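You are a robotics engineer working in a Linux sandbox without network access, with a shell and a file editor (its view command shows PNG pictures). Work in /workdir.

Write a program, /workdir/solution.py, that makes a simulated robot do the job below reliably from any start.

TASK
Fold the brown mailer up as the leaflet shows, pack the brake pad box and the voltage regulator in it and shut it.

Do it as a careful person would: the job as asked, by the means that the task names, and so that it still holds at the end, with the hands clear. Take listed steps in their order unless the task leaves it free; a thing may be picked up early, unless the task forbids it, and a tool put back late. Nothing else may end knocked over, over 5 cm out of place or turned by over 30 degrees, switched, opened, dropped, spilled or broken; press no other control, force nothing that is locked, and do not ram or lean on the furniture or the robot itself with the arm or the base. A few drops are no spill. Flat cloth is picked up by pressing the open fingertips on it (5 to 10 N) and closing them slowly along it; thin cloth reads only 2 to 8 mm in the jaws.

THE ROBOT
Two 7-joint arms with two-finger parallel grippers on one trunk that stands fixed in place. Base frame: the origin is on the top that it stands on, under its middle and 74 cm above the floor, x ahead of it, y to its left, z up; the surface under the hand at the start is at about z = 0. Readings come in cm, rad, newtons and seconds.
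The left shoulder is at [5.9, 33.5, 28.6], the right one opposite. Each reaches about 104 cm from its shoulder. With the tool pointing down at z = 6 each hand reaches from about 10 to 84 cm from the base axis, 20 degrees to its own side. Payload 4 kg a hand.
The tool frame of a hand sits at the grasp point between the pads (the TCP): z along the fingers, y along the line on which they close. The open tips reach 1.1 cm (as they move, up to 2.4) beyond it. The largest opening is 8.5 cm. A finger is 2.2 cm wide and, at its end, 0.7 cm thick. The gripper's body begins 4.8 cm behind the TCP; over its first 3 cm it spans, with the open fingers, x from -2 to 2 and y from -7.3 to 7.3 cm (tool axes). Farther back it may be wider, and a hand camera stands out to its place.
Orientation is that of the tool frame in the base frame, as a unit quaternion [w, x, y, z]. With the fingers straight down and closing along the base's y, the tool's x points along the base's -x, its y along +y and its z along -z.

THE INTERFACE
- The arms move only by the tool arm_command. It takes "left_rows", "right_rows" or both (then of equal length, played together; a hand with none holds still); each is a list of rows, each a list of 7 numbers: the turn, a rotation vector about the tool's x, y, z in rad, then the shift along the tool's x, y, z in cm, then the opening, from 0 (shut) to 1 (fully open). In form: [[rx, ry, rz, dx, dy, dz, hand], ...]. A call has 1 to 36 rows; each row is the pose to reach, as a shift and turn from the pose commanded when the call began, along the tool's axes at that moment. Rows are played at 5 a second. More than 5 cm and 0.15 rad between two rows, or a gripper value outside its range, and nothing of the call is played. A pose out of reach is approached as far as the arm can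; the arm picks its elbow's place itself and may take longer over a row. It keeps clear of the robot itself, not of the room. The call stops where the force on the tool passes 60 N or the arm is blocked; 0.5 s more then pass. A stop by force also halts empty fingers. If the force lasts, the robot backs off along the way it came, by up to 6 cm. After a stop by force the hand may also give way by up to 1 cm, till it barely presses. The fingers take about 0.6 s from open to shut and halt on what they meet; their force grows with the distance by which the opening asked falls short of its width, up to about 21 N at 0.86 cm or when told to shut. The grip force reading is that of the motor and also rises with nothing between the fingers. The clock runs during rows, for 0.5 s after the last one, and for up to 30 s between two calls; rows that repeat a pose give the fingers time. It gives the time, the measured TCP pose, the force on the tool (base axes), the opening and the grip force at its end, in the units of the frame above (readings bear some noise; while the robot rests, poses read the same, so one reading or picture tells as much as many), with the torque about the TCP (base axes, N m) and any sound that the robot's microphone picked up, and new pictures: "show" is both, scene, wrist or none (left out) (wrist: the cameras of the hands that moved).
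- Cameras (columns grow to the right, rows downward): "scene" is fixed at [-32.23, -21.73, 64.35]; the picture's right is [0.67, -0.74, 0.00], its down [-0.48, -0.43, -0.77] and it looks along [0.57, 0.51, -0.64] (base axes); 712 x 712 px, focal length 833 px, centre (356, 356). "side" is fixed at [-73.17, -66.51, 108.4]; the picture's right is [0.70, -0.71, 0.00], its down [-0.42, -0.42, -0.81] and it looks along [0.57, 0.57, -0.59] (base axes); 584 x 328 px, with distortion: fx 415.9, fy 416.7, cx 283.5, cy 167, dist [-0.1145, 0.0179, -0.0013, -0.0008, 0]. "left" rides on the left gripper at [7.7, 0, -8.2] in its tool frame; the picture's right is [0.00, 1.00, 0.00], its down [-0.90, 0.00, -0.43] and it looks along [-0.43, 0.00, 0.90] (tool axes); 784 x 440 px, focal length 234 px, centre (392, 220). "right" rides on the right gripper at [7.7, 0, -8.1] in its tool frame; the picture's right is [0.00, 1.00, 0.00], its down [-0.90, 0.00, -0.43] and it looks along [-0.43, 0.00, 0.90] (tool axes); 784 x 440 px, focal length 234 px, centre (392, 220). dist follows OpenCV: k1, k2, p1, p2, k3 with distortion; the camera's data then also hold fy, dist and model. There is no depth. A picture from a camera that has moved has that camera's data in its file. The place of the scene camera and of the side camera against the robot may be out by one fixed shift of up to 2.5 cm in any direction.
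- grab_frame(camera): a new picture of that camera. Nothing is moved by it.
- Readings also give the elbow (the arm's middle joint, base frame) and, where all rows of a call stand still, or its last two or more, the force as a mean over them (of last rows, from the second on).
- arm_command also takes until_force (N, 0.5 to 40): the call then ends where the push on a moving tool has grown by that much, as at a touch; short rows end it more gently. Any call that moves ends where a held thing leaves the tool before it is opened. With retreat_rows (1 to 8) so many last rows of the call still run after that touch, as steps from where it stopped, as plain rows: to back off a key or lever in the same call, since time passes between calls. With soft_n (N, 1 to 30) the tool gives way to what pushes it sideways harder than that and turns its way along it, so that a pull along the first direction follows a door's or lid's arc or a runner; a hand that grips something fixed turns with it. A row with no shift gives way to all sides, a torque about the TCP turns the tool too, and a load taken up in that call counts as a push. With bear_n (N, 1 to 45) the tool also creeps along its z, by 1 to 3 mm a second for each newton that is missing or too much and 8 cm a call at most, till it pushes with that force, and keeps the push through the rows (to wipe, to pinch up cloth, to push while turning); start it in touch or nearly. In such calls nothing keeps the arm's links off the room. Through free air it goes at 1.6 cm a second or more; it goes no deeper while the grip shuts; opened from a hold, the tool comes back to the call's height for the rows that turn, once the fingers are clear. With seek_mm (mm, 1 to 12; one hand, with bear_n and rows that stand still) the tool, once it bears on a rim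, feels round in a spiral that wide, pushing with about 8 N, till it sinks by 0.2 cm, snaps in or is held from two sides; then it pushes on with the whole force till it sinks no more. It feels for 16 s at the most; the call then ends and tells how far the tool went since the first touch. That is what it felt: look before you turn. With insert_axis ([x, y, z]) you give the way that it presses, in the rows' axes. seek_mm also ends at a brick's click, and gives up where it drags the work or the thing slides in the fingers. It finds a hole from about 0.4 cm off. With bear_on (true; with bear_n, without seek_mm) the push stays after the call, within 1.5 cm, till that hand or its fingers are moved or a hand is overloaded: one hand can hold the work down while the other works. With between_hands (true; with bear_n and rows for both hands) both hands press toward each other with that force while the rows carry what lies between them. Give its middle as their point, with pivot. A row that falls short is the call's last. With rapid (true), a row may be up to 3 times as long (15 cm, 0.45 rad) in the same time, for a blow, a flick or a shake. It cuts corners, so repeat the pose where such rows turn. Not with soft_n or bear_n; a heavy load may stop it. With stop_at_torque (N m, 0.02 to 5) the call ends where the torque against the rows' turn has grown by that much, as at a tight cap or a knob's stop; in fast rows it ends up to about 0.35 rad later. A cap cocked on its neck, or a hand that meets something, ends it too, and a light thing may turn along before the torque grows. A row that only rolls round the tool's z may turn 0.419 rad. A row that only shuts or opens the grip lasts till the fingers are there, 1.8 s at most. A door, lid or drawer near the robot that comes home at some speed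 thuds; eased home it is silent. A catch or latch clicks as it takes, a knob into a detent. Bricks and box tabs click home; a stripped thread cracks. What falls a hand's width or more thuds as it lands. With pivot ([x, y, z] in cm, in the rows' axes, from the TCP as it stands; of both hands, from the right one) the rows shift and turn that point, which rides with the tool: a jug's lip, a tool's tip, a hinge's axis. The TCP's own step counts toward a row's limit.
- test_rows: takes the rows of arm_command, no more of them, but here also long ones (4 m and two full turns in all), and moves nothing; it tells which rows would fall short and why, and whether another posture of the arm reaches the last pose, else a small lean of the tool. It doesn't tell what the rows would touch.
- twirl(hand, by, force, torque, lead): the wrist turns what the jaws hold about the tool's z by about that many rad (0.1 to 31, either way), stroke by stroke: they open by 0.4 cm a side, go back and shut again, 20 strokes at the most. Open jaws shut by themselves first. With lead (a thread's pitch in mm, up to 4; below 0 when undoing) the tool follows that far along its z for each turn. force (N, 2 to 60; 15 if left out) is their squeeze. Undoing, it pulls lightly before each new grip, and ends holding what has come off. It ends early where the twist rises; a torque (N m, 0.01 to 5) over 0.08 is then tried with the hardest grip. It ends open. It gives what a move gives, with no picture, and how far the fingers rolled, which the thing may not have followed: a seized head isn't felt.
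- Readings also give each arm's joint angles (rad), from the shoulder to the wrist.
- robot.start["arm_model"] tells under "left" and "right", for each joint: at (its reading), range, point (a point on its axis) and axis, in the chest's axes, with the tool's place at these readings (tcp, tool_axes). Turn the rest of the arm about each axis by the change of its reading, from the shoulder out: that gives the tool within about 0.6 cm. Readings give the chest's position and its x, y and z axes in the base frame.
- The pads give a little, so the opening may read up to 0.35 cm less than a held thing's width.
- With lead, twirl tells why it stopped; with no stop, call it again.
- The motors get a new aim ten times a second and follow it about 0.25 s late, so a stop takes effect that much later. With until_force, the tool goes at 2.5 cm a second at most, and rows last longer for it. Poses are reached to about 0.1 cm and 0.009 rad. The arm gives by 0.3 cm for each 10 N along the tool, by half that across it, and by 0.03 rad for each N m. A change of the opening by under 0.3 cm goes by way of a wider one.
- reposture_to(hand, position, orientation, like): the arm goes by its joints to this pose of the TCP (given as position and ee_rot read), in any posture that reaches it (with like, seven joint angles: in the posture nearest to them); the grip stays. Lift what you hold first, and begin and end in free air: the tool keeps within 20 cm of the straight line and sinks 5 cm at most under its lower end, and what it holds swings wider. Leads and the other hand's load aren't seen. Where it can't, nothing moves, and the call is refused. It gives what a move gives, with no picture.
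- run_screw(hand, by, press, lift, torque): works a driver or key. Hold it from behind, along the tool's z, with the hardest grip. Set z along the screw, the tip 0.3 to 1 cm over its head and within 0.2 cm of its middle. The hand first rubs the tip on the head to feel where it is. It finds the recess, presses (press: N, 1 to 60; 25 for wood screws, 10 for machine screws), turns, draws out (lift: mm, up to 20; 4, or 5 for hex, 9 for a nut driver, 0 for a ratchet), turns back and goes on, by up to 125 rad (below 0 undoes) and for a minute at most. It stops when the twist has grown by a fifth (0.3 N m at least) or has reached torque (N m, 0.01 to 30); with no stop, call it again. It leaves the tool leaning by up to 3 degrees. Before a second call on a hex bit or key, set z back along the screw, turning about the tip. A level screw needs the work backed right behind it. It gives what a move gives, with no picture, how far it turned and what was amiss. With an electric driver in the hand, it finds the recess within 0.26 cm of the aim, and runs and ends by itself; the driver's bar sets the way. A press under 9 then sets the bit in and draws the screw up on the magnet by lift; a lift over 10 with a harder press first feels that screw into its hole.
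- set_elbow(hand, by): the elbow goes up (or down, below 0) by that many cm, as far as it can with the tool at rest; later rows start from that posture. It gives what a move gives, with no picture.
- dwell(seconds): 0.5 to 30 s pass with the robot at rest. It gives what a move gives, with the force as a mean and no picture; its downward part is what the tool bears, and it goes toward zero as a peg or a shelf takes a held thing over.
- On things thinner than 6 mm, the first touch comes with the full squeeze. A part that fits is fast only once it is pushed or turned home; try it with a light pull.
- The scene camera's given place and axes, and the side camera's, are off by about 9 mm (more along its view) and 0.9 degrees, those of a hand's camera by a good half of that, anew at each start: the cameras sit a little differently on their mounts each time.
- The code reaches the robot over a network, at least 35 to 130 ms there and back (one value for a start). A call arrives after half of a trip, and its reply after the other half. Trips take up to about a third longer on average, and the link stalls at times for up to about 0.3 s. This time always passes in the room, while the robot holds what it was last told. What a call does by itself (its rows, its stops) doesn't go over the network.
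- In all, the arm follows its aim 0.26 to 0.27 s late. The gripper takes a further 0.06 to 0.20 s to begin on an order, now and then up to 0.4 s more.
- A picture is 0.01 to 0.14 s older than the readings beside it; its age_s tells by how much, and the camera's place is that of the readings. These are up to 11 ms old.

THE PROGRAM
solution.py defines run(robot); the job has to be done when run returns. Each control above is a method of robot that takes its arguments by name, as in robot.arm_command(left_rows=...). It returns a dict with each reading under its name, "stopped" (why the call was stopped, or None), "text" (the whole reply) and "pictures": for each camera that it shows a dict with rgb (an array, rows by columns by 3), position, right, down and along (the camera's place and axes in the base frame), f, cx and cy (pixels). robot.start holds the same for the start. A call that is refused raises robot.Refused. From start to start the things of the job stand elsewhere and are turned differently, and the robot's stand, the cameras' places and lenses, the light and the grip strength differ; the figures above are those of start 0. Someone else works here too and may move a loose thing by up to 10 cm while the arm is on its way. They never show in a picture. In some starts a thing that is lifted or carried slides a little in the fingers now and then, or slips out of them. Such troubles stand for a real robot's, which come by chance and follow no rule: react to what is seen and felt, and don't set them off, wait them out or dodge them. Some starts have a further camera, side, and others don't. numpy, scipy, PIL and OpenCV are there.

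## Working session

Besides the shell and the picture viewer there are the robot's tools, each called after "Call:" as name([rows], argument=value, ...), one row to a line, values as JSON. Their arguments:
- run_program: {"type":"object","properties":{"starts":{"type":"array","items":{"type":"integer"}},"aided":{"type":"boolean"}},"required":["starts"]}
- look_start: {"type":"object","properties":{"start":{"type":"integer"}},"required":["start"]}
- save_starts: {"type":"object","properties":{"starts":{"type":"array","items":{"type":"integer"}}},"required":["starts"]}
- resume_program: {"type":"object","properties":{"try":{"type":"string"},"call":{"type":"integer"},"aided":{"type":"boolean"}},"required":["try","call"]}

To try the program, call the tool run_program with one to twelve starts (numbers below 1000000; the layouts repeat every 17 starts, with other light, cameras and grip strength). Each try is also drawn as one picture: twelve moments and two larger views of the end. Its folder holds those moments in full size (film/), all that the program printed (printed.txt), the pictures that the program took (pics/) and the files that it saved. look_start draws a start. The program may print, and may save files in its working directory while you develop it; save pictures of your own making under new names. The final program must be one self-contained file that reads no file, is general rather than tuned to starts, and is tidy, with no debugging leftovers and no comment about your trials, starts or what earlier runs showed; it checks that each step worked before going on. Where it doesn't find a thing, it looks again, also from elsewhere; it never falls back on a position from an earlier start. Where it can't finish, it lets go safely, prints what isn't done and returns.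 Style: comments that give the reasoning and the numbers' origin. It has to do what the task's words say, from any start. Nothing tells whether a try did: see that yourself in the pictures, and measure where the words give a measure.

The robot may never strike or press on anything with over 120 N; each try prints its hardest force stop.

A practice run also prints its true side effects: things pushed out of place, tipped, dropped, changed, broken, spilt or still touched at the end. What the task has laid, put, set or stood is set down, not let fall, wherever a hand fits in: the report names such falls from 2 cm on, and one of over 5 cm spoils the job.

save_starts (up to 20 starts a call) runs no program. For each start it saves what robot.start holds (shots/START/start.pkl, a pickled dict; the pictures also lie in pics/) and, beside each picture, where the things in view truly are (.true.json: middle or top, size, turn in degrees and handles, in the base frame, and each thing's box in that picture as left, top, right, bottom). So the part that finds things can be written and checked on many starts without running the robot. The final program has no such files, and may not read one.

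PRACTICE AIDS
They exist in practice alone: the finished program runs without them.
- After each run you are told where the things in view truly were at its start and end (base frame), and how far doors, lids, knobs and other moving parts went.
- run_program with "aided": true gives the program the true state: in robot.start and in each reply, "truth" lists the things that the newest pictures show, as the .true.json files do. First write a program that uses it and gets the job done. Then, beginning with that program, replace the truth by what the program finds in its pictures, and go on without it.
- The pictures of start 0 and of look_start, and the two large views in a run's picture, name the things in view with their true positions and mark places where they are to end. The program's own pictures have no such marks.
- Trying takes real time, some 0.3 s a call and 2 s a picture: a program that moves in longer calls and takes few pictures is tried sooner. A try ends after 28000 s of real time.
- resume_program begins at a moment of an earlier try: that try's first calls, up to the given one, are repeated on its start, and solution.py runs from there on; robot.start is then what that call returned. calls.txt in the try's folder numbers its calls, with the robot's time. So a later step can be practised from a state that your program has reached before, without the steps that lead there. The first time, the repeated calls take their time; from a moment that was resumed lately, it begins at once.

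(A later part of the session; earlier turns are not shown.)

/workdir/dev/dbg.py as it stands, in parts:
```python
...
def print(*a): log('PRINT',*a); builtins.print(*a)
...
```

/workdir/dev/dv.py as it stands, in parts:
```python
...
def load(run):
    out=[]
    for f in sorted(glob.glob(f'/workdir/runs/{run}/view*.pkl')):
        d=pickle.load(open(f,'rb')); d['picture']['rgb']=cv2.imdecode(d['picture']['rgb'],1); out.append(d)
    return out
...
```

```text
truly, parts that move: brown mailer tuck flap turns from 90 (shut) to 0 (open) degrees: -0 at the start, -28 to 111.8 on the way, 88 at the end; brown mailer right lid wing turns from 90 (shut) to 0 (open) degrees: 0 at the start, -0.2 to 172 on the way, 101.3 at the end; brown mailer lid turns from 90 (shut) to 0 (open) degrees: -0 at the start, -46.9 to 91.5 on the way, 91.4 at the end; brown mailer right back ear turns from 90 (shut) to 0 (open) degrees: 0 at the start, -58.1 to 172 on the way, 89.5 at the end; brown mailer left lid wing turns from 90 (shut) to 0 (open) degrees: 0 at the start, 0 to 172 on the way, 101.6 at the end; brown mailer back wall turns from 90 (shut) to 0 (open) degrees: -0 at the start, -0.1 to 157.9 on the way, 91.2 at the end; brown mailer left back ear turns from 90 (shut) to 0 (open) degrees: 0 at the start, -58.1 to 172 on the way, 89.5 at the end; brown mailer left inner wall turns from 90 (shut) to 0 (open) degrees: -0 at the start, -0 to 109.6 on the way, 85.7 at the end
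The mailer is folded, packed and shut.

start 210: the program ran to its end; ended at 1222 s after 469 calls; force stops 0; side effects: none; picture: runs/066_start210/film.png
truly, at the start (base frame, cm): brown mailer middle [12.8, 15.7, 0.2], turned -85.0 degrees; brake pad box middle [31.0, -2.2, 0.9], turned -40.0 degrees; brown mailer inside top [13.2, 15.7, 0.3], turned -85.0 degrees; voltage regulator middle [18.7, 42.0, 0.9], turned 27.0 degrees; mailer leaflet middle [51.2, 18.5, 13.3], turned -87.0 degrees; brown mailer right lid wing middle [30.0, 7.0, 0.2], turned to 0.0 degrees (shut 90.0, open 0.0); brown mailer right back ear middle [21.8, 5.6, 0.2], turned to 0.0 degrees (shut 90.0, open 0.0); brown mailer tuck flap middle [37.0, 17.6, 0.2], turned to -0.0 degrees (shut 90.0, open 0.0); red plug middle [23.2, -11.4, 0.7], turned -90.0 degrees; brown mailer lid middle [29.2, 17.0, 0.2], turned to -0.0 degrees (shut 90.0, open 0.0); red plug middle [23.2, -16.6, 0.7], turned -90.0 degrees; brown mailer back wall middle [21.1, 16.4, 0.2], turned to -0.0 degrees (shut 90.0, open 0.0); brown mailer right wall top middle [14.1, 0.3, 0.2], turned to -0.0 degrees (shut 90.0, open 0.0); brown mailer right inner wall middle [14.3, -3.1, 0.2], turned to -0.0 degrees (shut 90.0, open 0.0); brown mailer right outer wall middle [13.8, 3.7, 0.2], turned to -0.0 degrees (shut 90.0, open 0.0); blue plug middle [23.2, -19.9, 0.7], turned -90.0 degrees
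truly, at the end (base frame, cm): brown mailer middle [25.0, 19.0, 0.2], turned -90.0 degrees; brake pad box middle [25.5, 22.7, 1.2], turned 1.0 degrees; brown mailer inside top [25.4, 19.0, 0.3], turned -90.0 degrees; voltage regulator middle [26.2, 15.4, 1.2], turned 0.0 degrees; red plug middle [23.2, -11.4, 0.7], turned -90.0 degrees; red plug middle [23.2, -16.6, 0.7], turned -90.0 degrees; brown mailer right wall top middle [25.1, 10.5, 6.4], turned to 93.2 degrees (shut 90.0, open 0.0); brown mailer left wall top middle [25.0, 27.5, 6.4], turned to 93.6 degrees (shut 90.0, open 0.0); blue plug middle [23.2, -19.9, 0.7], turned -90.0 degrees; brown mailer right back ear middle [27.9, 10.5, 3.1], turned to 89.5 degrees (shut 90.0, open 0.0); brown mailer left back ear middle [27.8, 27.5, 3.1], turned to 89.5 degrees (shut 90.0, open 0.0); brown mailer right outer wall middle [25.1, 10.1, 3.3], turned to 89.6 degrees (shut 90.0, open 0.0); blue plug middle [23.2, -25.1, 0.7], turned -90.0 degrees; brown mailer left outer wall middle [25.0, 27.8, 3.3], turned to 89.6 degrees (shut 90.0, open 0.0); brown mailer right lid wing middle [25.2, 11.7, 4.0], turned to 101.3 degrees (shut 90.0, open 0.0); brown mailer left inner wall middle [25.0, 27.1, 3.3], turned to 85.7 degrees (shut 90.0, open 0.0)
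truly, parts that move: brown mailer right lid wing turns from 90 (shut) to 0 (open) degrees: 0 at the start, 0 to 172 on the way, 101.3 at the end; brown mailer right back ear turns from 90 (shut) to 0 (open) degrees: 0 at the start, -71.9 to 172 on the way, 89.5 at the end; brown mailer tuck flap turns from 90 (shut) to 0 (open) degrees: -0 at the start, -29.4 to 107.4 on the way, 88 at the end; brown mailer lid turns from 90 (shut) to 0 (open) degrees: -0 at the start, -49.5 to 91.5 on the way, 91.4 at the end; brown mailer back wall turns from 90 (shut) to 0 (open) degrees: -0 at the start, -0.1 to 161.8 on the way, 91.2 at the end; brown mailer right wall top turns from 90 (shut) to 0 (open) degrees: -0 at the start, -0 to 94.4 on the way, 93.2 at the end; brown mailer right inner wall turns from 90 (shut) to 0 (open) degrees: -0 at the start, -0 to 109.6 on the way, 86.2 at the end; brown mailer right outer wall turns from 90 (shut) to 0 (open) degrees: -0 at the start, -0 to 90.7 on the way, 89.6 at the end
The mailer is folded, packed and shut.

start 211: the program ran to its end; ended at 1261 s after 468 calls; force stops 0; side effects: none; picture: runs/066_start211/film.png
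truly, at the start (base frame, cm): brown mailer middle [9.0, 14.6, 0.2], turned -91.0 degrees; brake pad box middle [27.0, -3.2, 0.9], turned -22.0 degrees; brown mailer inside top [9.4, 14.6, 0.3], turned -91.0 degrees; voltage regulator middle [26.6, 44.3, 0.9], turned 151.0 degrees; mailer leaflet middle [50.0, 21.8, 13.3], turned -89.0 degrees; brown mailer right lid wing middle [25.3, 4.3, 0.2], turned to 0.0 degrees (shut 90.0, open 0.0); brown mailer tuck flap middle [33.2, 14.2, 0.2], turned to -0.0 degrees (shut 90.0, open 0.0); brown mailer lid middle [25.5, 14.3, 0.2], turned to -0.0 degrees (shut 90.0, open 0.0); red plug middle [23.2, -11.4, 0.7], turned -90.0 degrees; brown mailer right back ear middle [17.0, 3.7, 0.2], turned to 0.0 degrees (shut 90.0, open 0.0); red plug middle [23.2, -16.6, 0.7], turned -90.0 degrees; brown mailer back wall middle [17.3, 14.5, 0.2], turned to -0.0 degrees (shut 90.0, open 0.0); brown mailer left lid wing middle [25.6, 24.3, 0.2], turned to 0.0 degrees (shut 90.0, open 0.0); blue plug middle [23.2, -19.9, 0.7], turned -90.0 degrees; brown mailer right outer wall middle [8.8, 2.6, 0.2], turned to -0.0 degrees (shut 90.0, open 0.0); brown mailer right wall top middle [8.7, -0.9, 0.2], turned to -0.0 degrees (shut 90.0, open 0.0)
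truly, at the end (base frame, cm): brown mailer middle [25.3, 18.9, 0.2], turned -89.0 degrees; brake pad box middle [25.6, 22.6, 1.2], turned 2.0 degrees; brown mailer inside top [25.7, 18.9, 0.3], turned -89.0 degrees; voltage regulator middle [25.1, 15.5, 1.2], turned -177.0 degrees; red plug middle [23.2, -11.4, 0.7], turned -90.0 degrees; brown mailer right wall top middle [25.4, 10.4, 6.4], turned to 93.1 degrees (shut 90.0, open 0.0); red plug middle [23.2, -16.6, 0.7], turned -90.0 degrees; brown mailer left wall top middle [25.1, 27.5, 6.4], turned to 93.1 degrees (shut 90.0, open 0.0); blue plug middle [23.2, -19.9, 0.7], turned -90.0 degrees; brown mailer right outer wall middle [25.4, 10.1, 3.3], turned to 89.6 degrees (shut 90.0, open 0.0); brown mailer left back ear middle [28.0, 27.5, 3.1], turned to 89.5 degrees (shut 90.0, open 0.0); brown mailer left outer wall middle [25.1, 27.8, 3.3], turned to 89.6 degrees (shut 90.0, open 0.0); brown mailer right inner wall middle [25.4, 10.8, 3.4], turned to 86.2 degrees (shut 90.0, open 0.0); brown mailer right lid wing middle [25.6, 11.7, 4.0], turned to 100.7 degrees (shut 90.0, open 0.0); blue plug middle [23.2, -25.1, 0.7], turned -90.0 degrees; brown mailer left lid wing middle [25.3, 26.5, 3.9], turned to 94.0 degrees (shut 90.0, open 0.0)
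truly, parts that move: brown mailer right lid wing turns from 90 (shut) to 0 (open) degrees: 0 at the start, -0.5 to 172 on the way, 100.7 at the end; brown mailer tuck flap turns from 90 (shut) to 0 (open) degrees: -0 at the start, -28.3 to 108.9 on the way, 88 at the end; brown mailer lid turns from 90 (shut) to 0 (open) degrees: -0 at the start, -47.2 to 91.5 on the way, 91.4 at the end; brown mailer right back ear turns from 90 (shut) to 0 (open) degrees: 0 at the start, -63.1 to 172 on the way, 89.4 at the end; brown mailer back wall turns from 90 (shut) to 0 (open) degrees: -0 at the start, -0.1 to 159.5 on the way, 91.2 at the end; brown mailer left lid wing turns from 90 (shut) to 0 (open) degrees: 0 at the start, -0.3 to 172 on the way, 94 at the end; brown mailer right outer wall turns from 90 (shut) to 0 (open) degrees: -0 at the start, -0 to 90.7 on the way, 89.6 at the end; brown mailer right wall top turns from 90 (shut) to 0 (open) degrees: -0 at the start, -0 to 95.3 on the way, 93.1 at the end
The mailer is folded, packed and shut.

start 212: the program ran to its end; ended at 1391 s after 519 calls; force stops 0; side effects: none; picture: runs/066_start212/film.png
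truly, at the start (base frame, cm): brown mailer middle [9.8, 16.9, 0.2], turned -64.0 degrees; brake pad box middle [31.9, -1.0, 0.9], turned 85.0 degrees; brown mailer inside top [10.1, 17.1, 0.3], turned -64.0 degrees; voltage regulator middle [30.6, 38.1, 0.9], turned -52.0 degrees; mailer leaflet middle [51.5, 20.9, 13.3], turned -81.0 degrees; brown mailer right lid wing middle [28.9, 15.2, 0.2], turned to 0.0 degrees (shut 90.0, open 0.0); red plug middle [23.2, -11.4, 0.7], turned -90.0 degrees; brown mailer right back ear middle [21.8, 10.9, 0.2], turned to 0.0 degrees (shut 90.0, open 0.0); brown mailer right inner wall middle [18.1, 0.0, 0.2], turned to -0.0 degrees (shut 90.0, open 0.0); brown mailer right wall top middle [16.6, 3.0, 0.2], turned to -0.0 degrees (shut 90.0, open 0.0); red plug middle [23.2, -16.6, 0.7], turned -90.0 degrees; brown mailer right outer wall middle [15.1, 6.2, 0.2], turned to -0.0 degrees (shut 90.0, open 0.0); blue plug middle [23.2, -19.9, 0.7], turned -90.0 degrees; brown mailer tuck flap middle [31.5, 27.7, 0.2], turned to -0.0 degrees (shut 90.0, open 0.0); brown mailer left lid wing middle [20.0, 33.2, 0.2], turned to 0.0 degrees (shut 90.0, open 0.0); brown mailer lid middle [24.5, 24.2, 0.2], turned to -0.0 degrees (shut 90.0, open 0.0)
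truly, at the end (base frame, cm): brown mailer middle [25.0, 19.5, 0.2], turned -89.0 degrees; brake pad box middle [25.2, 23.2, 1.2], turned -179.0 degrees; brown mailer inside top [25.4, 19.5, 0.3], turned -89.0 degrees; voltage regulator middle [26.3, 15.9, 1.2], turned 1.0 degrees; red plug middle [23.2, -11.4, 0.7], turned -90.0 degrees; red plug middle [23.2, -16.6, 0.7], turned -90.0 degrees; brown mailer left wall top middle [24.9, 28.0, 6.4], turned to 94.1 degrees (shut 90.0, open 0.0); brown mailer right wall top middle [25.2, 11.0, 6.4], turned to 92.8 degrees (shut 90.0, open 0.0); blue plug middle [23.2, -19.9, 0.7], turned -90.0 degrees; brown mailer left back ear middle [27.8, 28.0, 3.1], turned to 89.5 degrees (shut 90.0, open 0.0); brown mailer left outer wall middle [24.9, 28.3, 3.3], turned to 89.6 degrees (shut 90.0, open 0.0); brown mailer right back ear middle [28.0, 11.0, 3.1], turned to 89.5 degrees (shut 90.0, open 0.0); brown mailer right outer wall middle [25.2, 10.6, 3.3], turned to 89.6 degrees (shut 90.0, open 0.0); blue plug middle [23.2, -25.1, 0.7], turned -90.0 degrees; brown mailer left lid wing middle [25.1, 26.7, 4.0], turned to 101.2 degrees (shut 90.0, open 0.0); brown mailer left inner wall middle [24.9, 27.6, 3.3], turned to 85.3 degrees (shut 90.0, open 0.0)
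truly, parts that move: brown mailer right lid wing turns from 90 (shut) to 0 (open) degrees: 0 at the start, -0.3 to 172 on the way, 94.4 at the end; brown mailer right back ear turns from 90 (shut) to 0 (open) degrees: 0 at the start, -60.4 to 172 on the way, 89.5 at the end; brown mailer right inner wall turns from 90 (shut) to 0 (open) degrees: -0 at the start, -0 to 109.7 on the way, 86.6 at the end; brown mailer right wall top turns from 90 (shut) to 0 (open) degrees: -0 at the start, -0 to 94.5 on the way, 92.8 at the end; brown mailer right outer wall turns from 90 (shut) to 0 (open) degrees: -0 at the start, -0 to 90.7 on the way, 89.6 at the end; brown mailer tuck flap turns from 90 (shut) to 0 (open) degrees: -0 at the start, -28 to 109.3 on the way, 88 at the end; brown mailer left lid wing turns from 90 (shut) to 0 (open) degrees: 0 at the start, -0.2 to 172 on the way, 101.2 at the end; brown mailer lid turns from 90 (shut) to 0 (open) degrees: -0 at the start, -46.7 to 91.5 on the way, 91.4 at the end
Trying to fold up the back wall: stopped in row 13 (left hand): the held thing left the tool; the commanded pose is now the measured one
The mailer is folded, packed and shut.

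start 213: the program ran to its end; ended at 1319 s after 500 calls; force stops 0; side effects: none; picture: runs/066_start213/film.png
truly, at the start (base frame, cm): brown mailer middle [12.9, 14.8, 0.2], turned -90.0 degrees; brake pad box middle [31.0, -4.5, 0.9], turned -25.0 degrees; brown mailer inside top [13.3, 14.8, 0.3], turned -90.0 degrees; voltage regulator middle [25.4, 40.0, 0.9], turned -47.0 degrees; mailer leaflet middle [50.4, 16.1, 13.3], turned -87.0 degrees; brown mailer tuck flap middle [37.1, 14.7, 0.2], turned to -0.0 degrees (shut 90.0, open 0.0); brown mailer right lid wing middle [29.3, 4.7, 0.2], turned to 0.0 degrees (shut 90.0, open 0.0); brown mailer lid middle [29.4, 14.7, 0.2], turned to -0.0 degrees (shut 90.0, open 0.0); brown mailer left lid wing middle [29.4, 24.7, 0.2], turned to 0.0 degrees (shut 90.0, open 0.0); brown mailer back wall middle [21.3, 14.8, 0.2], turned to -0.0 degrees (shut 90.0, open 0.0); brown mailer right back ear middle [21.1, 4.0, 0.2], turned to 0.0 degrees (shut 90.0, open 0.0); brown mailer left back ear middle [21.1, 25.5, 0.2], turned to 0.0 degrees (shut 90.0, open 0.0); red plug middle [23.2, -11.4, 0.7], turned -90.0 degrees; brown mailer right outer wall middle [12.9, 2.8, 0.2], turned to -0.0 degrees (shut 90.0, open 0.0); red plug middle [23.2, -16.6, 0.7], turned -90.0 degrees; brown mailer right wall top middle [12.9, -0.7, 0.2], turned to -0.0 degrees (shut 90.0, open 0.0)
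truly, at the end (base frame, cm): brown mailer middle [25.2, 18.9, 0.2], turned -90.0 degrees; brake pad box middle [25.8, 22.5, 1.2], turned 0.0 degrees; brown mailer inside top [25.6, 18.9, 0.3], turned -90.0 degrees; voltage regulator middle [26.2, 15.7, 1.2], turned 0.0 degrees; red plug middle [23.2, -11.4, 0.7], turned -90.0 degrees; red plug middle [23.2, -16.6, 0.7], turned -90.0 degrees; brown mailer right wall top middle [25.1, 10.4, 6.4], turned to 92.6 degrees (shut 90.0, open 0.0); brown mailer left wall top middle [25.2, 27.5, 6.4], turned to 93.5 degrees (shut 90.0, open 0.0); blue plug middle [23.2, -19.9, 0.7], turned -90.0 degrees; brown mailer left back ear middle [28.0, 27.4, 3.1], turned to 89.5 degrees (shut 90.0, open 0.0); brown mailer right back ear middle [27.9, 10.4, 3.1], turned to 89.5 degrees (shut 90.0, open 0.0); brown mailer right outer wall middle [25.1, 10.1, 3.3], turned to 89.6 degrees (shut 90.0, open 0.0); brown mailer left outer wall middle [25.2, 27.8, 3.3], turned to 89.6 degrees (shut 90.0, open 0.0); blue plug middle [23.2, -25.1, 0.7], turned -90.0 degrees; brown mailer left lid wing middle [25.4, 26.5, 3.9], turned to 93.5 degrees (shut 90.0, open 0.0); brown mailer right inner wall middle [25.1, 10.8, 3.4], turned to 86.7 degrees (shut 90.0, open 0.0)
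truly, parts that move: brown mailer tuck flap turns from 90 (shut) to 0 (open) degrees: -0 at the start, -28.1 to 109.2 on the way, 88 at the end; brown mailer right lid wing turns from 90 (shut) to 0 (open) degrees: 0 at the start, -0.1 to 172 on the way, 101.3 at the end; brown mailer lid turns from 90 (shut) to 0 (open) degrees: -0 at the start, -48.5 to 91.5 on the way, 91.4 at the end; brown mailer left lid wing turns from 90 (shut) to 0 (open) degrees: 0 at the start, -0.1 to 172 on the way, 93.5 at the end; brown mailer back wall turns from 90 (shut) to 0 (open) degrees: -0 at the start, -0.1 to 162.1 on the way, 91.2 at the end; brown mailer right back ear turns from 90 (shut) to 0 (open) degrees: 0 at the start, -74.5 to 172 on the way, 89.5 at the end; brown mailer left back ear turns from 90 (shut) to 0 (open) degrees: 0 at the start, -74.5 to 172 on the way, 89.5 at the end; brown mailer right outer wall turns from 90 (shut) to 0 (open) degrees: -0 at the start, -0 to 90.7 on the way, 89.6 at the end
Trying to pack the brake pad box: stopped in row 7 (right hand): the held thing left the tool; the commanded pose is now the measured one
The mailer is folded, packed and shut.

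start 214: the program ran to its end; ended at 1338 s after 511 calls; force stops 0; side effects: none; picture: runs/066_start214/film.png
truly, at the start (base frame, cm): brown mailer middle [11.7, 16.3, 0.2], turned -73.0 degrees; brake pad box middle [29.8, -2.8, 0.9], turned 85.0 degrees; brown mailer inside top [12.1, 16.4, 0.3], turned -73.0 degrees; voltage regulator middle [25.0, 42.4, 0.9], turned 49.0 degrees; mailer leaflet middle [49.5, 18.0, 13.3], turned -82.0 degrees; brown mailer right lid wing middle [30.4, 11.6, 0.2], turned to 0.0 degrees (shut 90.0, open 0.0); brown mailer right back ear middle [22.7, 8.5, 0.2], turned to 0.0 degrees (shut 90.0, open 0.0); red plug middle [23.2, -11.4, 0.7], turned -90.0 degrees; brown mailer right inner wall middle [17.3, -1.7, 0.2], turned to -0.0 degrees (shut 90.0, open 0.0); brown mailer right wall top middle [16.3, 1.5, 0.2], turned to -0.0 degrees (shut 90.0, open 0.0); red plug middle [23.2, -16.6, 0.7], turned -90.0 degrees; brown mailer right outer wall middle [15.3, 4.9, 0.2], turned to -0.0 degrees (shut 90.0, open 0.0); brown mailer lid middle [27.4, 21.2, 0.2], turned to -0.0 degrees (shut 90.0, open 0.0); brown mailer tuck flap middle [34.9, 23.5, 0.2], turned to -0.0 degrees (shut 90.0, open 0.0); blue plug middle [23.2, -19.9, 0.7], turned -90.0 degrees; brown mailer back wall middle [19.7, 18.8, 0.2], turned to -0.0 degrees (shut 90.0, open 0.0)
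truly, at the end (base frame, cm): brown mailer middle [25.0, 19.4, 0.2], turned -89.0 degrees; brake pad box middle [25.2, 23.1, 1.2], turned -179.0 degrees; voltage regulator middle [25.8, 16.0, 1.2], turned 1.0 degrees; red plug middle [23.2, -11.4, 0.7], turned -90.0 degrees; red plug middle [23.2, -16.6, 0.7], turned -90.0 degrees; brown mailer left wall top middle [24.8, 28.0, 6.4], turned to 93.5 degrees (shut 90.0, open 0.0); brown mailer right wall top middle [25.1, 10.9, 6.4], turned to 93.6 degrees (shut 90.0, open 0.0); blue plug middle [23.2, -19.9, 0.7], turned -90.0 degrees; brown mailer left back ear middle [27.6, 28.0, 3.1], turned to 89.5 degrees (shut 90.0, open 0.0); brown mailer left outer wall middle [24.8, 28.3, 3.3], turned to 89.6 degrees (shut 90.0, open 0.0); brown mailer right back ear middle [28.0, 11.0, 3.1], turned to 89.5 degrees (shut 90.0, open 0.0); blue plug middle [23.2, -25.1, 0.7], turned -90.0 degrees; brown mailer right outer wall middle [25.2, 10.6, 3.3], turned to 89.6 degrees (shut 90.0, open 0.0); brown mailer left lid wing middle [25.0, 26.7, 4.0], turned to 101.1 degrees (shut 90.0, open 0.0); brown mailer left inner wall middle [24.8, 27.6, 3.3], turned to 85.8 degrees (shut 90.0, open 0.0); brown mailer right lid wing middle [25.3, 11.9, 3.9], turned to 93.8 degrees (shut 90.0, open 0.0)
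truly, parts that move: brown mailer right lid wing turns from 90 (shut) to 0 (open) degrees: 0 at the start, 0 to 172 on the way, 93.8 at the end; brown mailer right back ear turns from 90 (shut) to 0 (open) degrees: 0 at the start, -70.3 to 172 on the way, 89.5 at the end; brown mailer right inner wall turns from 90 (shut) to 0 (open) degrees: -0 at the start, -0 to 102.5 on the way, 85.7 at the end; brown mailer right wall top turns from 90 (shut) to 0 (open) degrees: -0 at the start, -0 to 95.2 on the way, 93.6 at the end; brown mailer right outer wall turns from 90 (shut) to 0 (open) degrees: -0 at the start, -0 to 90.7 on the way, 89.6 at the end; brown mailer lid turns from 90 (shut) to 0 (open) degrees: -0 at the start, -49.9 to 91.5 on the way, 91.4 at the end; brown mailer tuck flap turns from 90 (shut) to 0 (open) degrees: -0 at the start, -28.3 to 108.8 on the way, 88 at the end; brown mailer back wall turns from 90 (shut) to 0 (open) degrees: -0 at the start, -0.1 to 161.6 on the way, 91.2 at the end
Trying to fold up the back wall: stopped in row 14 (left hand): the held thing left the tool; the commanded pose is now the measured one
The mailer is folded, packed and shut.

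start 218: the program ran to its end; ended at 1516 s after 563 calls; force stops 0; side effects: none; picture: runs/066_start218/film.png
truly, at the start (base frame, cm): brown mailer middle [5.5, 15.7, 0.2], turned -98.0 degrees; brake pad box middle [30.2, 0.1, 0.9], turned 14.0 degrees; brown mailer inside top [5.9, 15.6, 0.3], turned -98.0 degrees; voltage regulator middle [20.7, 41.3, 0.9], turned 147.0 degrees; mailer leaflet middle [49.8, 18.6, 13.3], turned -86.0 degrees; brown mailer tuck flap middle [29.5, 12.4, 0.2], turned to -0.0 degrees (shut 90.0, open 0.0); brown mailer right lid wing middle [20.4, 3.5, 0.2], turned to 0.0 degrees (shut 90.0, open 0.0); red plug middle [23.2, -11.4, 0.7], turned -90.0 degrees; brown mailer lid middle [21.8, 13.4, 0.2], turned to -0.0 degrees (shut 90.0, open 0.0); red plug middle [23.2, -16.6, 0.7], turned -90.0 degrees; blue plug middle [23.2, -19.9, 0.7], turned -90.0 degrees; brown mailer right back ear middle [12.1, 3.9, 0.2], turned to 0.0 degrees (shut 90.0, open 0.0); brown mailer left lid wing middle [23.1, 23.3, 0.2], turned to 0.0 degrees (shut 90.0, open 0.0); brown mailer back wall middle [13.7, 14.5, 0.2], turned to -0.0 degrees (shut 90.0, open 0.0); blue plug middle [23.2, -25.1, 0.7], turned -90.0 degrees; red lead middle [11.4, -14.0, 0.3]
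truly, at the end (base frame, cm): brown mailer middle [24.8, 19.1, 0.2], turned -89.0 degrees; brake pad box middle [24.9, 22.8, 1.2], turned 2.0 degrees; brown mailer inside top [25.2, 19.1, 0.3], turned -89.0 degrees; voltage regulator middle [25.0, 15.7, 1.2], turned -179.0 degrees; red plug middle [23.2, -11.4, 0.7], turned -90.0 degrees; red plug middle [23.2, -16.6, 0.7], turned -90.0 degrees; brown mailer right wall top middle [25.0, 10.6, 6.4], turned to 93.4 degrees (shut 90.0, open 0.0); brown mailer left wall top middle [24.7, 27.6, 6.4], turned to 94.0 degrees (shut 90.0, open 0.0); blue plug middle [23.2, -19.9, 0.7], turned -90.0 degrees; brown mailer left back ear middle [27.5, 27.7, 3.1], turned to 89.5 degrees (shut 90.0, open 0.0); brown mailer right back ear middle [27.8, 10.7, 3.1], turned to 89.5 degrees (shut 90.0, open 0.0); brown mailer right outer wall middle [25.0, 10.3, 3.3], turned to 89.6 degrees (shut 90.0, open 0.0); brown mailer left outer wall middle [24.7, 28.0, 3.3], turned to 89.6 degrees (shut 90.0, open 0.0); blue plug middle [23.2, -25.1, 0.7], turned -90.0 degrees; brown mailer right inner wall middle [25.0, 11.0, 3.3], turned to 85.9 degrees (shut 90.0, open 0.0); brown mailer right lid wing middle [25.1, 11.9, 4.0], turned to 101.3 degrees (shut 90.0, open 0.0)
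truly, parts that move: brown mailer tuck flap turns from 90 (shut) to 0 (open) degrees: -0 at the start, -28.4 to 106.9 on the way, 88 at the end; brown mailer right lid wing turns from 90 (shut) to 0 (open) degrees: 0 at the start, 0 to 172 on the way, 101.3 at the end; brown mailer lid turns from 90 (shut) to 0 (open) degrees: -0 at the start, -47.6 to 91.5 on the way, 91.4 at the end; brown mailer right back ear turns from 90 (shut) to 0 (open) degrees: 0 at the start, -62.1 to 172 on the way, 89.5 at the end; brown mailer left lid wing turns from 90 (shut) to 0 (open) degrees: 0 at the start, 0 to 172 on the way, 101.3 at the end; brown mailer back wall turns from 90 (shut) to 0 (open) degrees: -0 at the start, -0.1 to 159.2 on the way, 91.2 at the end; brown mailer left inner wall turns from 90 (shut) to 0 (open) degrees: -0 at the start, -0 to 109.4 on the way, 85.3 at the end; brown mailer left back ear turns from 90 (shut) to 0 (open) degrees: 0 at the start, -62.1 to 172 on the way, 89.5 at the end
Trying to set the brake pad box aside: stopped in row 10 (right hand): the held thing left the tool; the commanded pose is now the measured one
Trying to pack the brake pad box: stopped in row 9 (right hand): the held thing left the tool; the commanded pose is now the measured one
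The mailer is folded, packed and shut.
```

```bash
cd /workdir/runs/066_start204; ls; ls pics | head -70 | tr '\n' ' '; cut -c1-260 calls.txt | sed -n 30,100p
```

```text
calls.txt
film
film.png
pics
printed.txt
solution.py
000_left.json 000_left.png 000_right.json 000_right.png 000_scene.json 000_scene.png 000_side.json 000_side.png 003_scene.json 003_scene.png 004_left.json 004_left.png 005_right.json 005_right.png 010_right.json 010_right.png 013_right.json 013_right.png 015_right.json 015_right.png 018_right.json 018_right.png 024_left.json 024_left.png 027_left.json 027_left.png 029_scene.json 029_scene.png 033_right.json 033_right.png 037_right.json 037_right.png 053_left.json 053_left.png 056_left.json 056_left.png 073_right.json 073_right.png 080_left.json 080_left.png 082_scene.json 082_scene.png 088_left.json 088_left.png 090_left.json 090_left.png 092_left.json 092_left.png 094_left.json 094_left.png 102_right.json 102_right.png 108_left.json 108_left.png 110_scene.json 110_scene.png 114_right.json 114_right.png 116_right.json 116_right.png 121_left.json 121_left.png 124_left.json 124_left.png 130_right.json 130_right.png 135_left.json 135_left.png 137_scene.json 137_scene.png 30 108.9 s grab_frame
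31 114.0 s arm_command
32 116.0 s arm_command
33 119.4 s arm_command
34 121.6 s arm_command
35 123.9 s arm_command
36 126.5 s arm_command
37 129.1 s arm_command
38 146.3 s reposture_to
39 148.5 s arm_command
40 153.2 s reposture_to
41 155.3 s arm_command
42 155.4 s grab_frame
43 157.6 s arm_command
44 160.8 s arm_command
45 160.9 s grab_frame
46 166.2 s arm_command
47 168.2 s arm_command
48 175.0 s arm_command
49 176.2 s arm_command
50 182.3 s arm_command
51 183.4 s arm_command
52 186.2 s arm_command
53 188.4 s arm_command
54 190.8 s arm_command
55 195.9 s reposture_to
56 197.9 s arm_command
57 198.9 s arm_command
58 199.1 s grab_frame
59 201.1 s arm_command
60 203.0 s arm_command
61 210.1 s reposture_to
62 212.1 s arm_command
63 213.2 s arm_command
64 213.3 s grab_frame
65 216.1 s arm_command
66 216.2 s grab_frame
67 223.3 s reposture_to
68 225.5 s arm_command
69 234.8 s reposture_to
70 236.8 s arm_command
71 236.9 s grab_frame
72 239.2 s arm_command
73 239.3 s grab_frame
74 241.8 s arm_command
75 241.9 s grab_frame
76 244.7 s arm_command
77 244.8 s grab_frame
78 248.0 s arm_command
79 249.7 s arm_command
80 252.0 s arm_command
81 257.1 s reposture_to
82 258.9 s arm_command
83 260.0 s arm_command
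84 260.1 s grab_frame
85 262.2 s arm_command
86 268.8 s reposture_to
87 270.6 s arm_command
88 271.7 s arm_command
89 271.8 s grab_frame
90 273.7 s arm_command
91 273.9 s grab_frame
92 276.4 s reposture_to
93 278.2 s arm_command
94 279.2 s arm_command
95 279.4 s grab_frame
96 281.3 s arm_command
97 281.5 s grab_frame
98 283.4 s arm_command
99 284.8 s reposture_to
100 286.6 s arm_command
```

View /workdir/runs/066_start204/film.png

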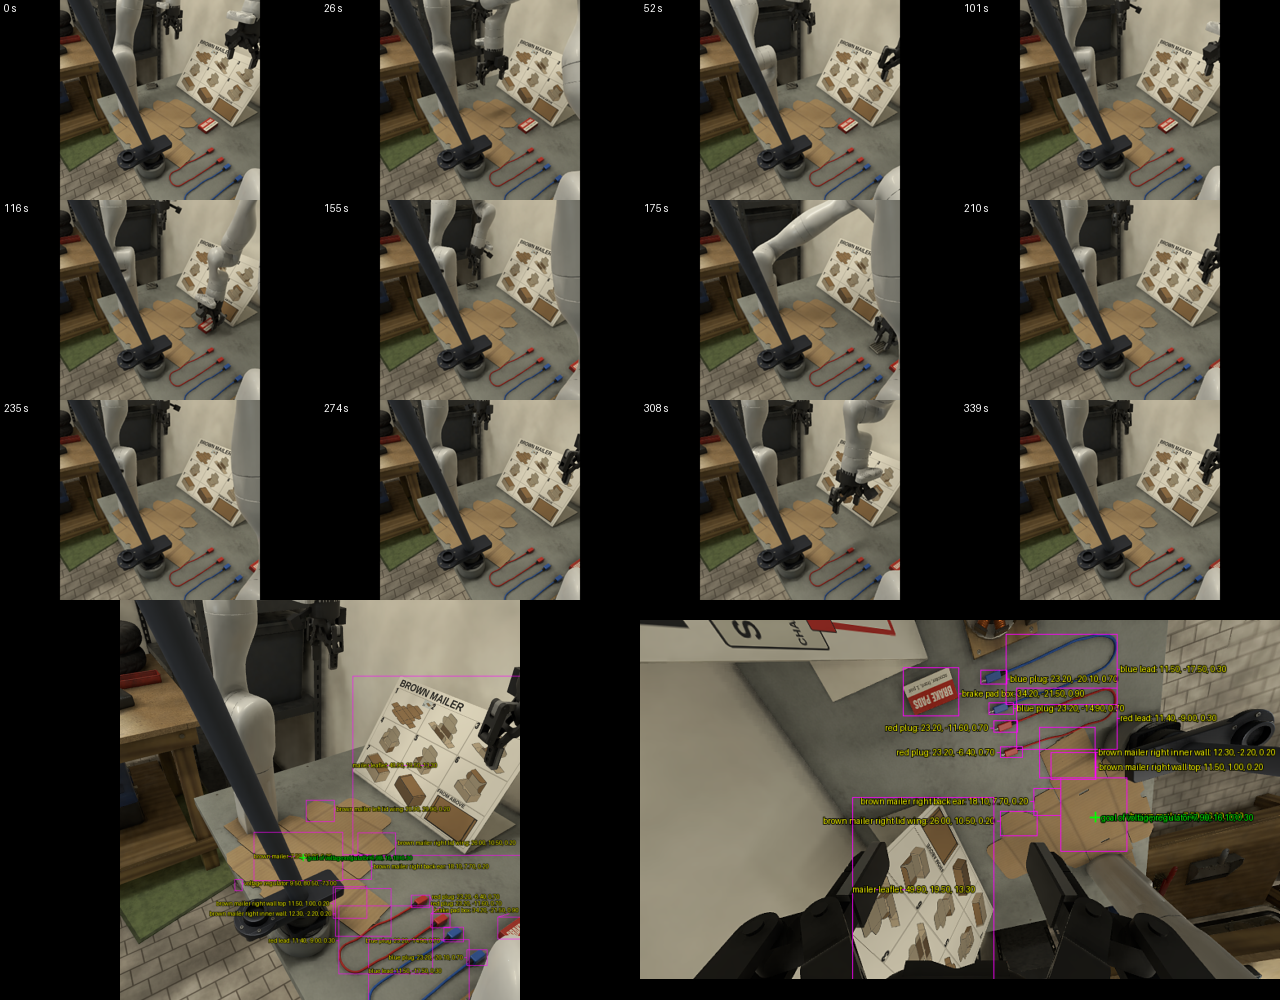

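```bash
cd /workdir/runs/066_start204/pics; python3 -c "
from PIL import Image
import json
fs=['024_left','053_left','056_left','088_left']
im=Image.new('RGB',(784*2,440*2))
for k,f in enumerate(fs):
    im.paste(Image.open(f+'.png'),(784*(k%2),440*(k//2))); d=json.load(open(f+'.json')); print(f,{k:v for k,v in d.items() if k in('position','right','down','along')})
im.save('/tmp/m204.png')"
```

```text
024_left {'position': [23.31, 35.84, 28.12], 'right': [-0.0026, 1.0, 0.0007], 'down': [0.902, 0.002, 0.4318], 'along': [0.4318, 0.0018, -0.902]}
053_left {'position': [35.27, 43.37, 18.01], 'right': [-0.2609, -0.9654, 0.0016], 'down': [-0.7452, 0.2024, 0.6354], 'along': [-0.6138, 0.1646, -0.7722]}
056_left {'position': [35.47, 44.46, 10.9], 'right': [-0.2432, -0.97, 0.0005], 'down': [-0.75, 0.1884, 0.634], 'along': [-0.615, 0.1539, -0.7733]}
088_left {'position': [35.46, 44.41, 17.82], 'right': [-0.2405, -0.9706, 0.0], 'down': [-0.7464, 0.185, 0.6394], 'along': [-0.6207, 0.1538, -0.7689]}
```

View /tmp/m204.png

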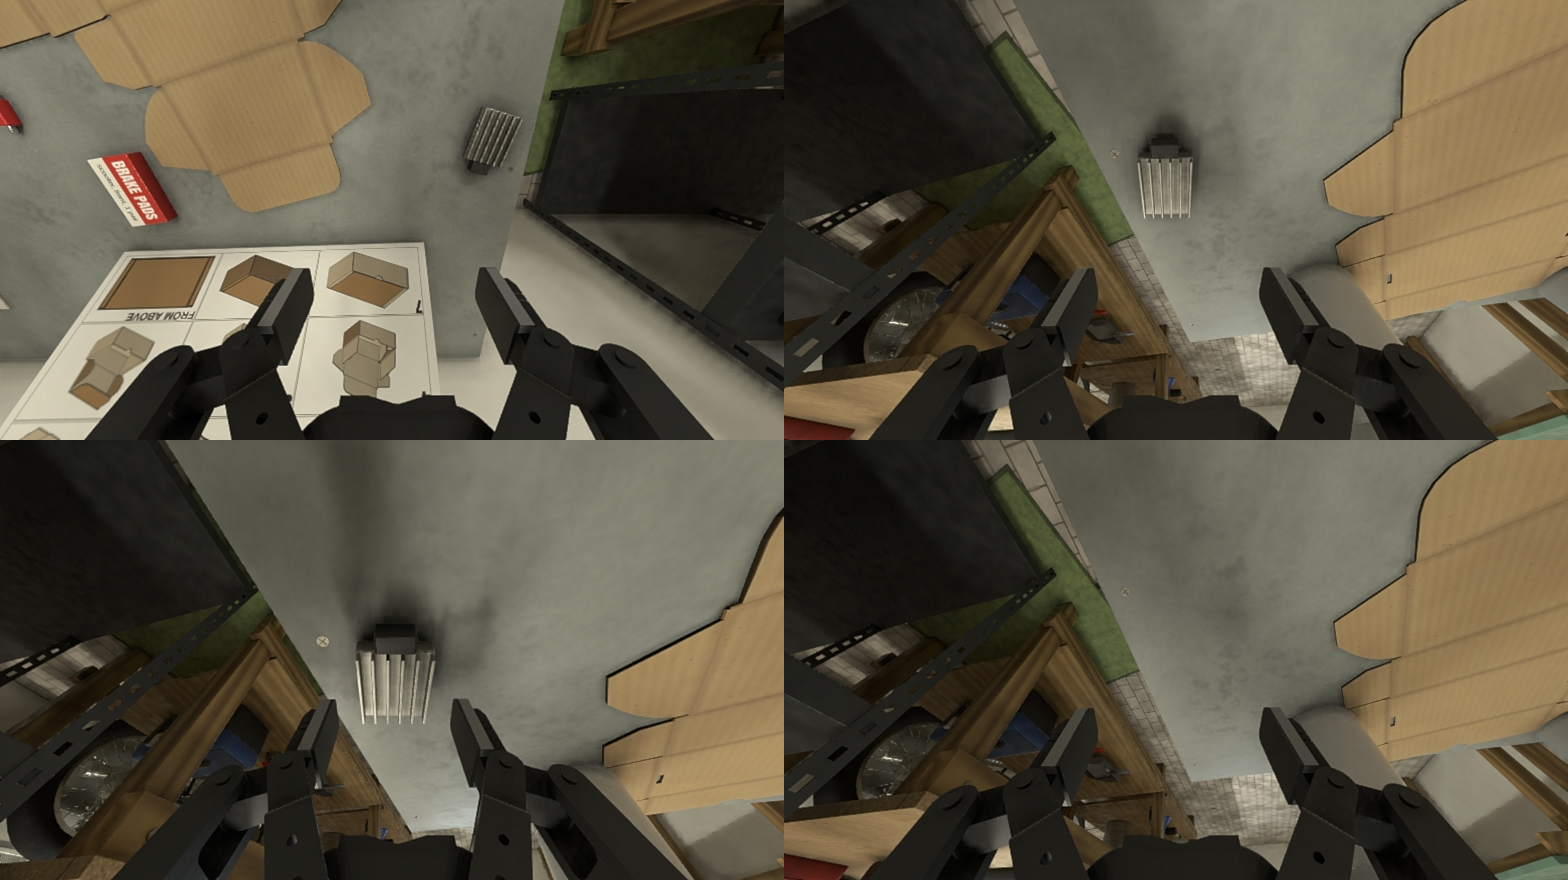

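```bash
cd /workdir/runs/066_start204; ls film; python3 -c "
from PIL import Image
import glob
f=sorted(glob.glob('film/*'))[6]; print(f); im=Image.open(f); print(im.size); w,h=im.size
im.crop((int(w*.72),int(h*.48),w,int(h*.86))).resize((800,1086),Image.LANCZOS).save('/tmp/m204.png')"; cd /workdir/dev; grep -h -B6 -A8 "table is not felt" ../runs/06[45]_start87/log.txt | cut -c1-220; grep -l "table is not felt" ../runs/*/printed.txt
```

```text
00_0s.png
01_26s.png
02_52s.png
03_101s.png
04_116s.png
05_155s.png
06_175s.png
07_210s.png
08_235s.png
09_274s.png
10_308s.png
11_339s.png
film/06_175s.png
(640, 400)
  46 pick:1359 L [29.6 73.1 4.7] w6.25   | 
  47 BELOW True 0.83 [0.11 0.05] true [0.53 0.05]
  48 pick:1363 L [29.5 73.1 2.8] w6.25   | 
  49 pick:1367 L [29.5 73.2 2.8] w4.38   | 
  50 carry:1390 L [31.3 3.5 4.2] F[0 -1 5] w0.03   |  volta [30.7  3.8  0.9] -175.0
  51 set_down:1395 L [31.2 3.5 4.2] err[-0.05 0 2.28] w0.03 touch  | 
PRINT Trying to set the voltage regulator aside: the table is not felt under the load
  52 let_go:1524 L [31.4 3.4 5 ] err[0.06 -0.09 -5.99] w0.03 STOP in row 5 (left hand): the held thing left the tool; the commanded pose is now the   | 
  53 let_go:1524 L [31.2 3.7 10.8] err[-0.08 0.21 -0.13] w0.03   | 
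  54 park:365 L [33.9 65.6 32.4] err[-0.06 -0.37 0.35] w0.03   | 
  55 park:365 R [33.3 7.6 32 ] err[0.27 -0.36 0 ] w8.49   | 
  57 travel:406 R [22.1 22 20 ] w8.49   | 
  58 views_from:1203 R [22.1 22 20.1] w8.49   | 
  60 park:365 R [33.2 8 32 ] w8.49   | 
  61 park:365 L [34 66.1 31.8] err[0.02 0.12 -0.22] w8.50   | 
../runs/055_start19/printed.txt
../runs/062_start87/printed.txt
../runs/065_start87/printed.txt
../runs/066_start204/printed.txt
```

View /tmp/m204.png

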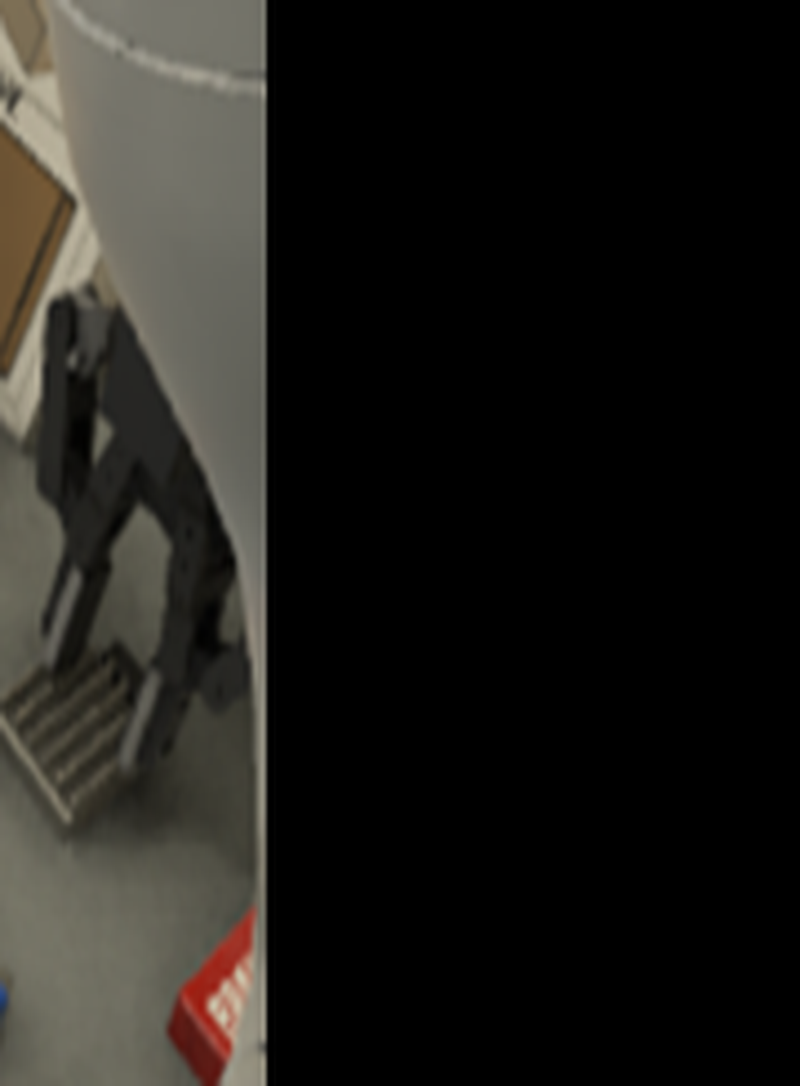

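```bash
cd /workdir/dev; grep -n "UPTO" -B2 -A3 dbg.py | head -30; grep -n "def item_grip" -A6 paths.py; echo "TRIES=1" > x1t.py; ./B x1t.py "upto=fold up the back"
```

```text
54-    return w
55-Robot.ways=_ways
56:SAVED=[]; CALLS=[0]; OVERRIDE=False; FROM=None; UPTO=None; TRUTH={}
57-class Counted:
58-    def __init__(s,r): s.r=r; s.start=r.start; s.Refused=r.Refused
59-    def __getattr__(s,k):
--
127-    pickle.dump(plain(dict({k:v for k,v in vars(self).items() if k!='bot'},aim=self.bot.aim,step=name,calls=CALLS[0])),open(f'step{CALLS[0]:04d}.pkl','wb'))
128-    log('STEP',CALLS[0],name,self.bot.now['time'],round(_time.time()-_T0))
129:    return False if UPTO and UPTO in name else _f(self,name,*a)
130-Job.attempt=_attempt
131-def _seat(self,item,*a,_f=Job.seat):
132-    SAVED.clear(); out=_f(self,item,*a); P=self.bot.pose(item.hand); dump('seat',name=item.name,hand=vars(P)); t=TRUTH.get(item.name)
156:def item_grip(gap, flip=0, lean=0):
157-    """Across an item's width, in its own frame, with the tips 0.6 cm over the table."""
158-    R = turn(EZ, flip) @ turn(EY, lean) @ down(-EX)
159-    return tip_at([0, 0, 0.6 + 0.5 * abs(sin(lean))], R, 4.5).moved(gap=gap)
160-
161-
162-def packing_pose(side, width):
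```

Call:
run_program(starts=[204], aided=true)

```text
start 204: the program ran to its end; ended at 189 s after 52 calls; force stops 0; side effects: none; picture: runs/067_start204/film.png
truly, at the start (base frame, cm): brown mailer middle [7.5, 16.0, 0.2], turned -75.0 degrees; brake pad box middle [31.9, 4.4, 0.9], turned 8.0 degrees; brown mailer inside top [7.9, 16.1, 0.3], turned -75.0 degrees; voltage regulator middle [26.4, 46.7, 0.9], turned -15.0 degrees; mailer leaflet middle [49.9, 19.5, 13.3], turned -88.0 degrees; brown mailer right lid wing middle [26.0, 10.5, 0.2], turned to 0.0 degrees (shut 90.0, open 0.0); red plug middle [23.2, -6.4, 0.7], turned -90.0 degrees; red plug middle [23.2, -11.6, 0.7], turned -90.0 degrees; brown mailer right back ear middle [18.1, 7.7, 0.2], turned to 0.0 degrees (shut 90.0, open 0.0); blue plug middle [23.2, -14.9, 0.7], turned -90.0 degrees; brown mailer left lid wing middle [20.9, 29.9, 0.2], turned to 0.0 degrees (shut 90.0, open 0.0); brown mailer tuck flap middle [30.9, 22.2, 0.2], turned to -0.0 degrees (shut 90.0, open 0.0); brown mailer lid middle [23.4, 20.2, 0.2], turned to -0.0 degrees (shut 90.0, open 0.0); blue plug middle [23.2, -20.1, 0.7], turned -90.0 degrees; brown mailer right inner wall middle [12.3, -2.2, 0.2], turned to -0.0 degrees (shut 90.0, open 0.0); brown mailer right wall top middle [11.5, 1.0, 0.2], turned to -0.0 degrees (shut 90.0, open 0.0)
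truly, at the end (base frame, cm): brown mailer middle [7.5, 16.0, 0.2], turned -75.0 degrees; brake pad box middle [34.3, -21.5, 0.9], turned 0.0 degrees; brown mailer inside top [7.9, 16.1, 0.3], turned -75.0 degrees; voltage regulator middle [34.9, -11.5, 0.9], turned 0.0 degrees; red plug middle [23.2, -11.6, 0.7], turned -90.0 degrees; red plug middle [23.2, -6.4, 0.7], turned -90.0 degrees; blue plug middle [23.2, -14.9, 0.7], turned -90.0 degrees; blue plug middle [23.2, -20.1, 0.7], turned -90.0 degrees; brown mailer right lid wing middle [26.0, 10.5, 0.2], turned to 0.0 degrees (shut 90.0, open 0.0); red lead middle [11.4, -9.0, 0.3]; brown mailer right inner wall middle [12.3, -2.2, 0.2], turned to -0.0 degrees (shut 90.0, open 0.0); brown mailer left lid wing middle [20.9, 29.9, 0.2], turned to 0.0 degrees (shut 90.0, open 0.0); blue lead middle [11.5, -17.5, 0.3]; brown mailer right back ear middle [18.1, 7.7, 0.2], turned to 0.0 degrees (shut 90.0, open 0.0); brown mailer right wall top middle [11.5, 1.0, 0.2], turned to -0.0 degrees (shut 90.0, open 0.0); mailer leaflet middle [49.9, 19.5, 13.3], turned -88.0 degrees
truly, parts that move: brown mailer right lid wing turns from 90 (shut) to 0 (open) degrees: 0 at the start, 0 to 0 on the way, 0 at the end; brown mailer right back ear turns from 90 (shut) to 0 (open) degrees: 0 at the start, 0 to 0 on the way, 0 at the end; brown mailer left lid wing turns from 90 (shut) to 0 (open) degrees: 0 at the start, 0 to 0 on the way, 0 at the end; brown mailer tuck flap turns from 90 (shut) to 0 (open) degrees: -0 at the start, -0 to -0 on the way, -0 at the end; brown mailer lid turns from 90 (shut) to 0 (open) degrees: -0 at the start, -0 to -0 on the way, -0 at the end; brown mailer right inner wall turns from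 90 (shut) to 0 (open) degrees: -0 at the start, -0 to -0 on the way, -0 at the end; brown mailer right wall top turns from 90 (shut) to 0 (open) degrees: -0 at the start, -0 to -0 on the way, -0 at the end; brown mailer right outer wall turns from 90 (shut) to 0 (open) degrees: -0 at the start, -0 to -0 on the way, -0 at the end
Not done: fold up the back wall; fold up the front wall; fold in the right front ear; fold in the right back ear; fold in the left front ear; fold in the left back ear; roll over the left side wall; roll over the right side wall; pack the brake pad box; pack the voltage regulator; shut the lid
```

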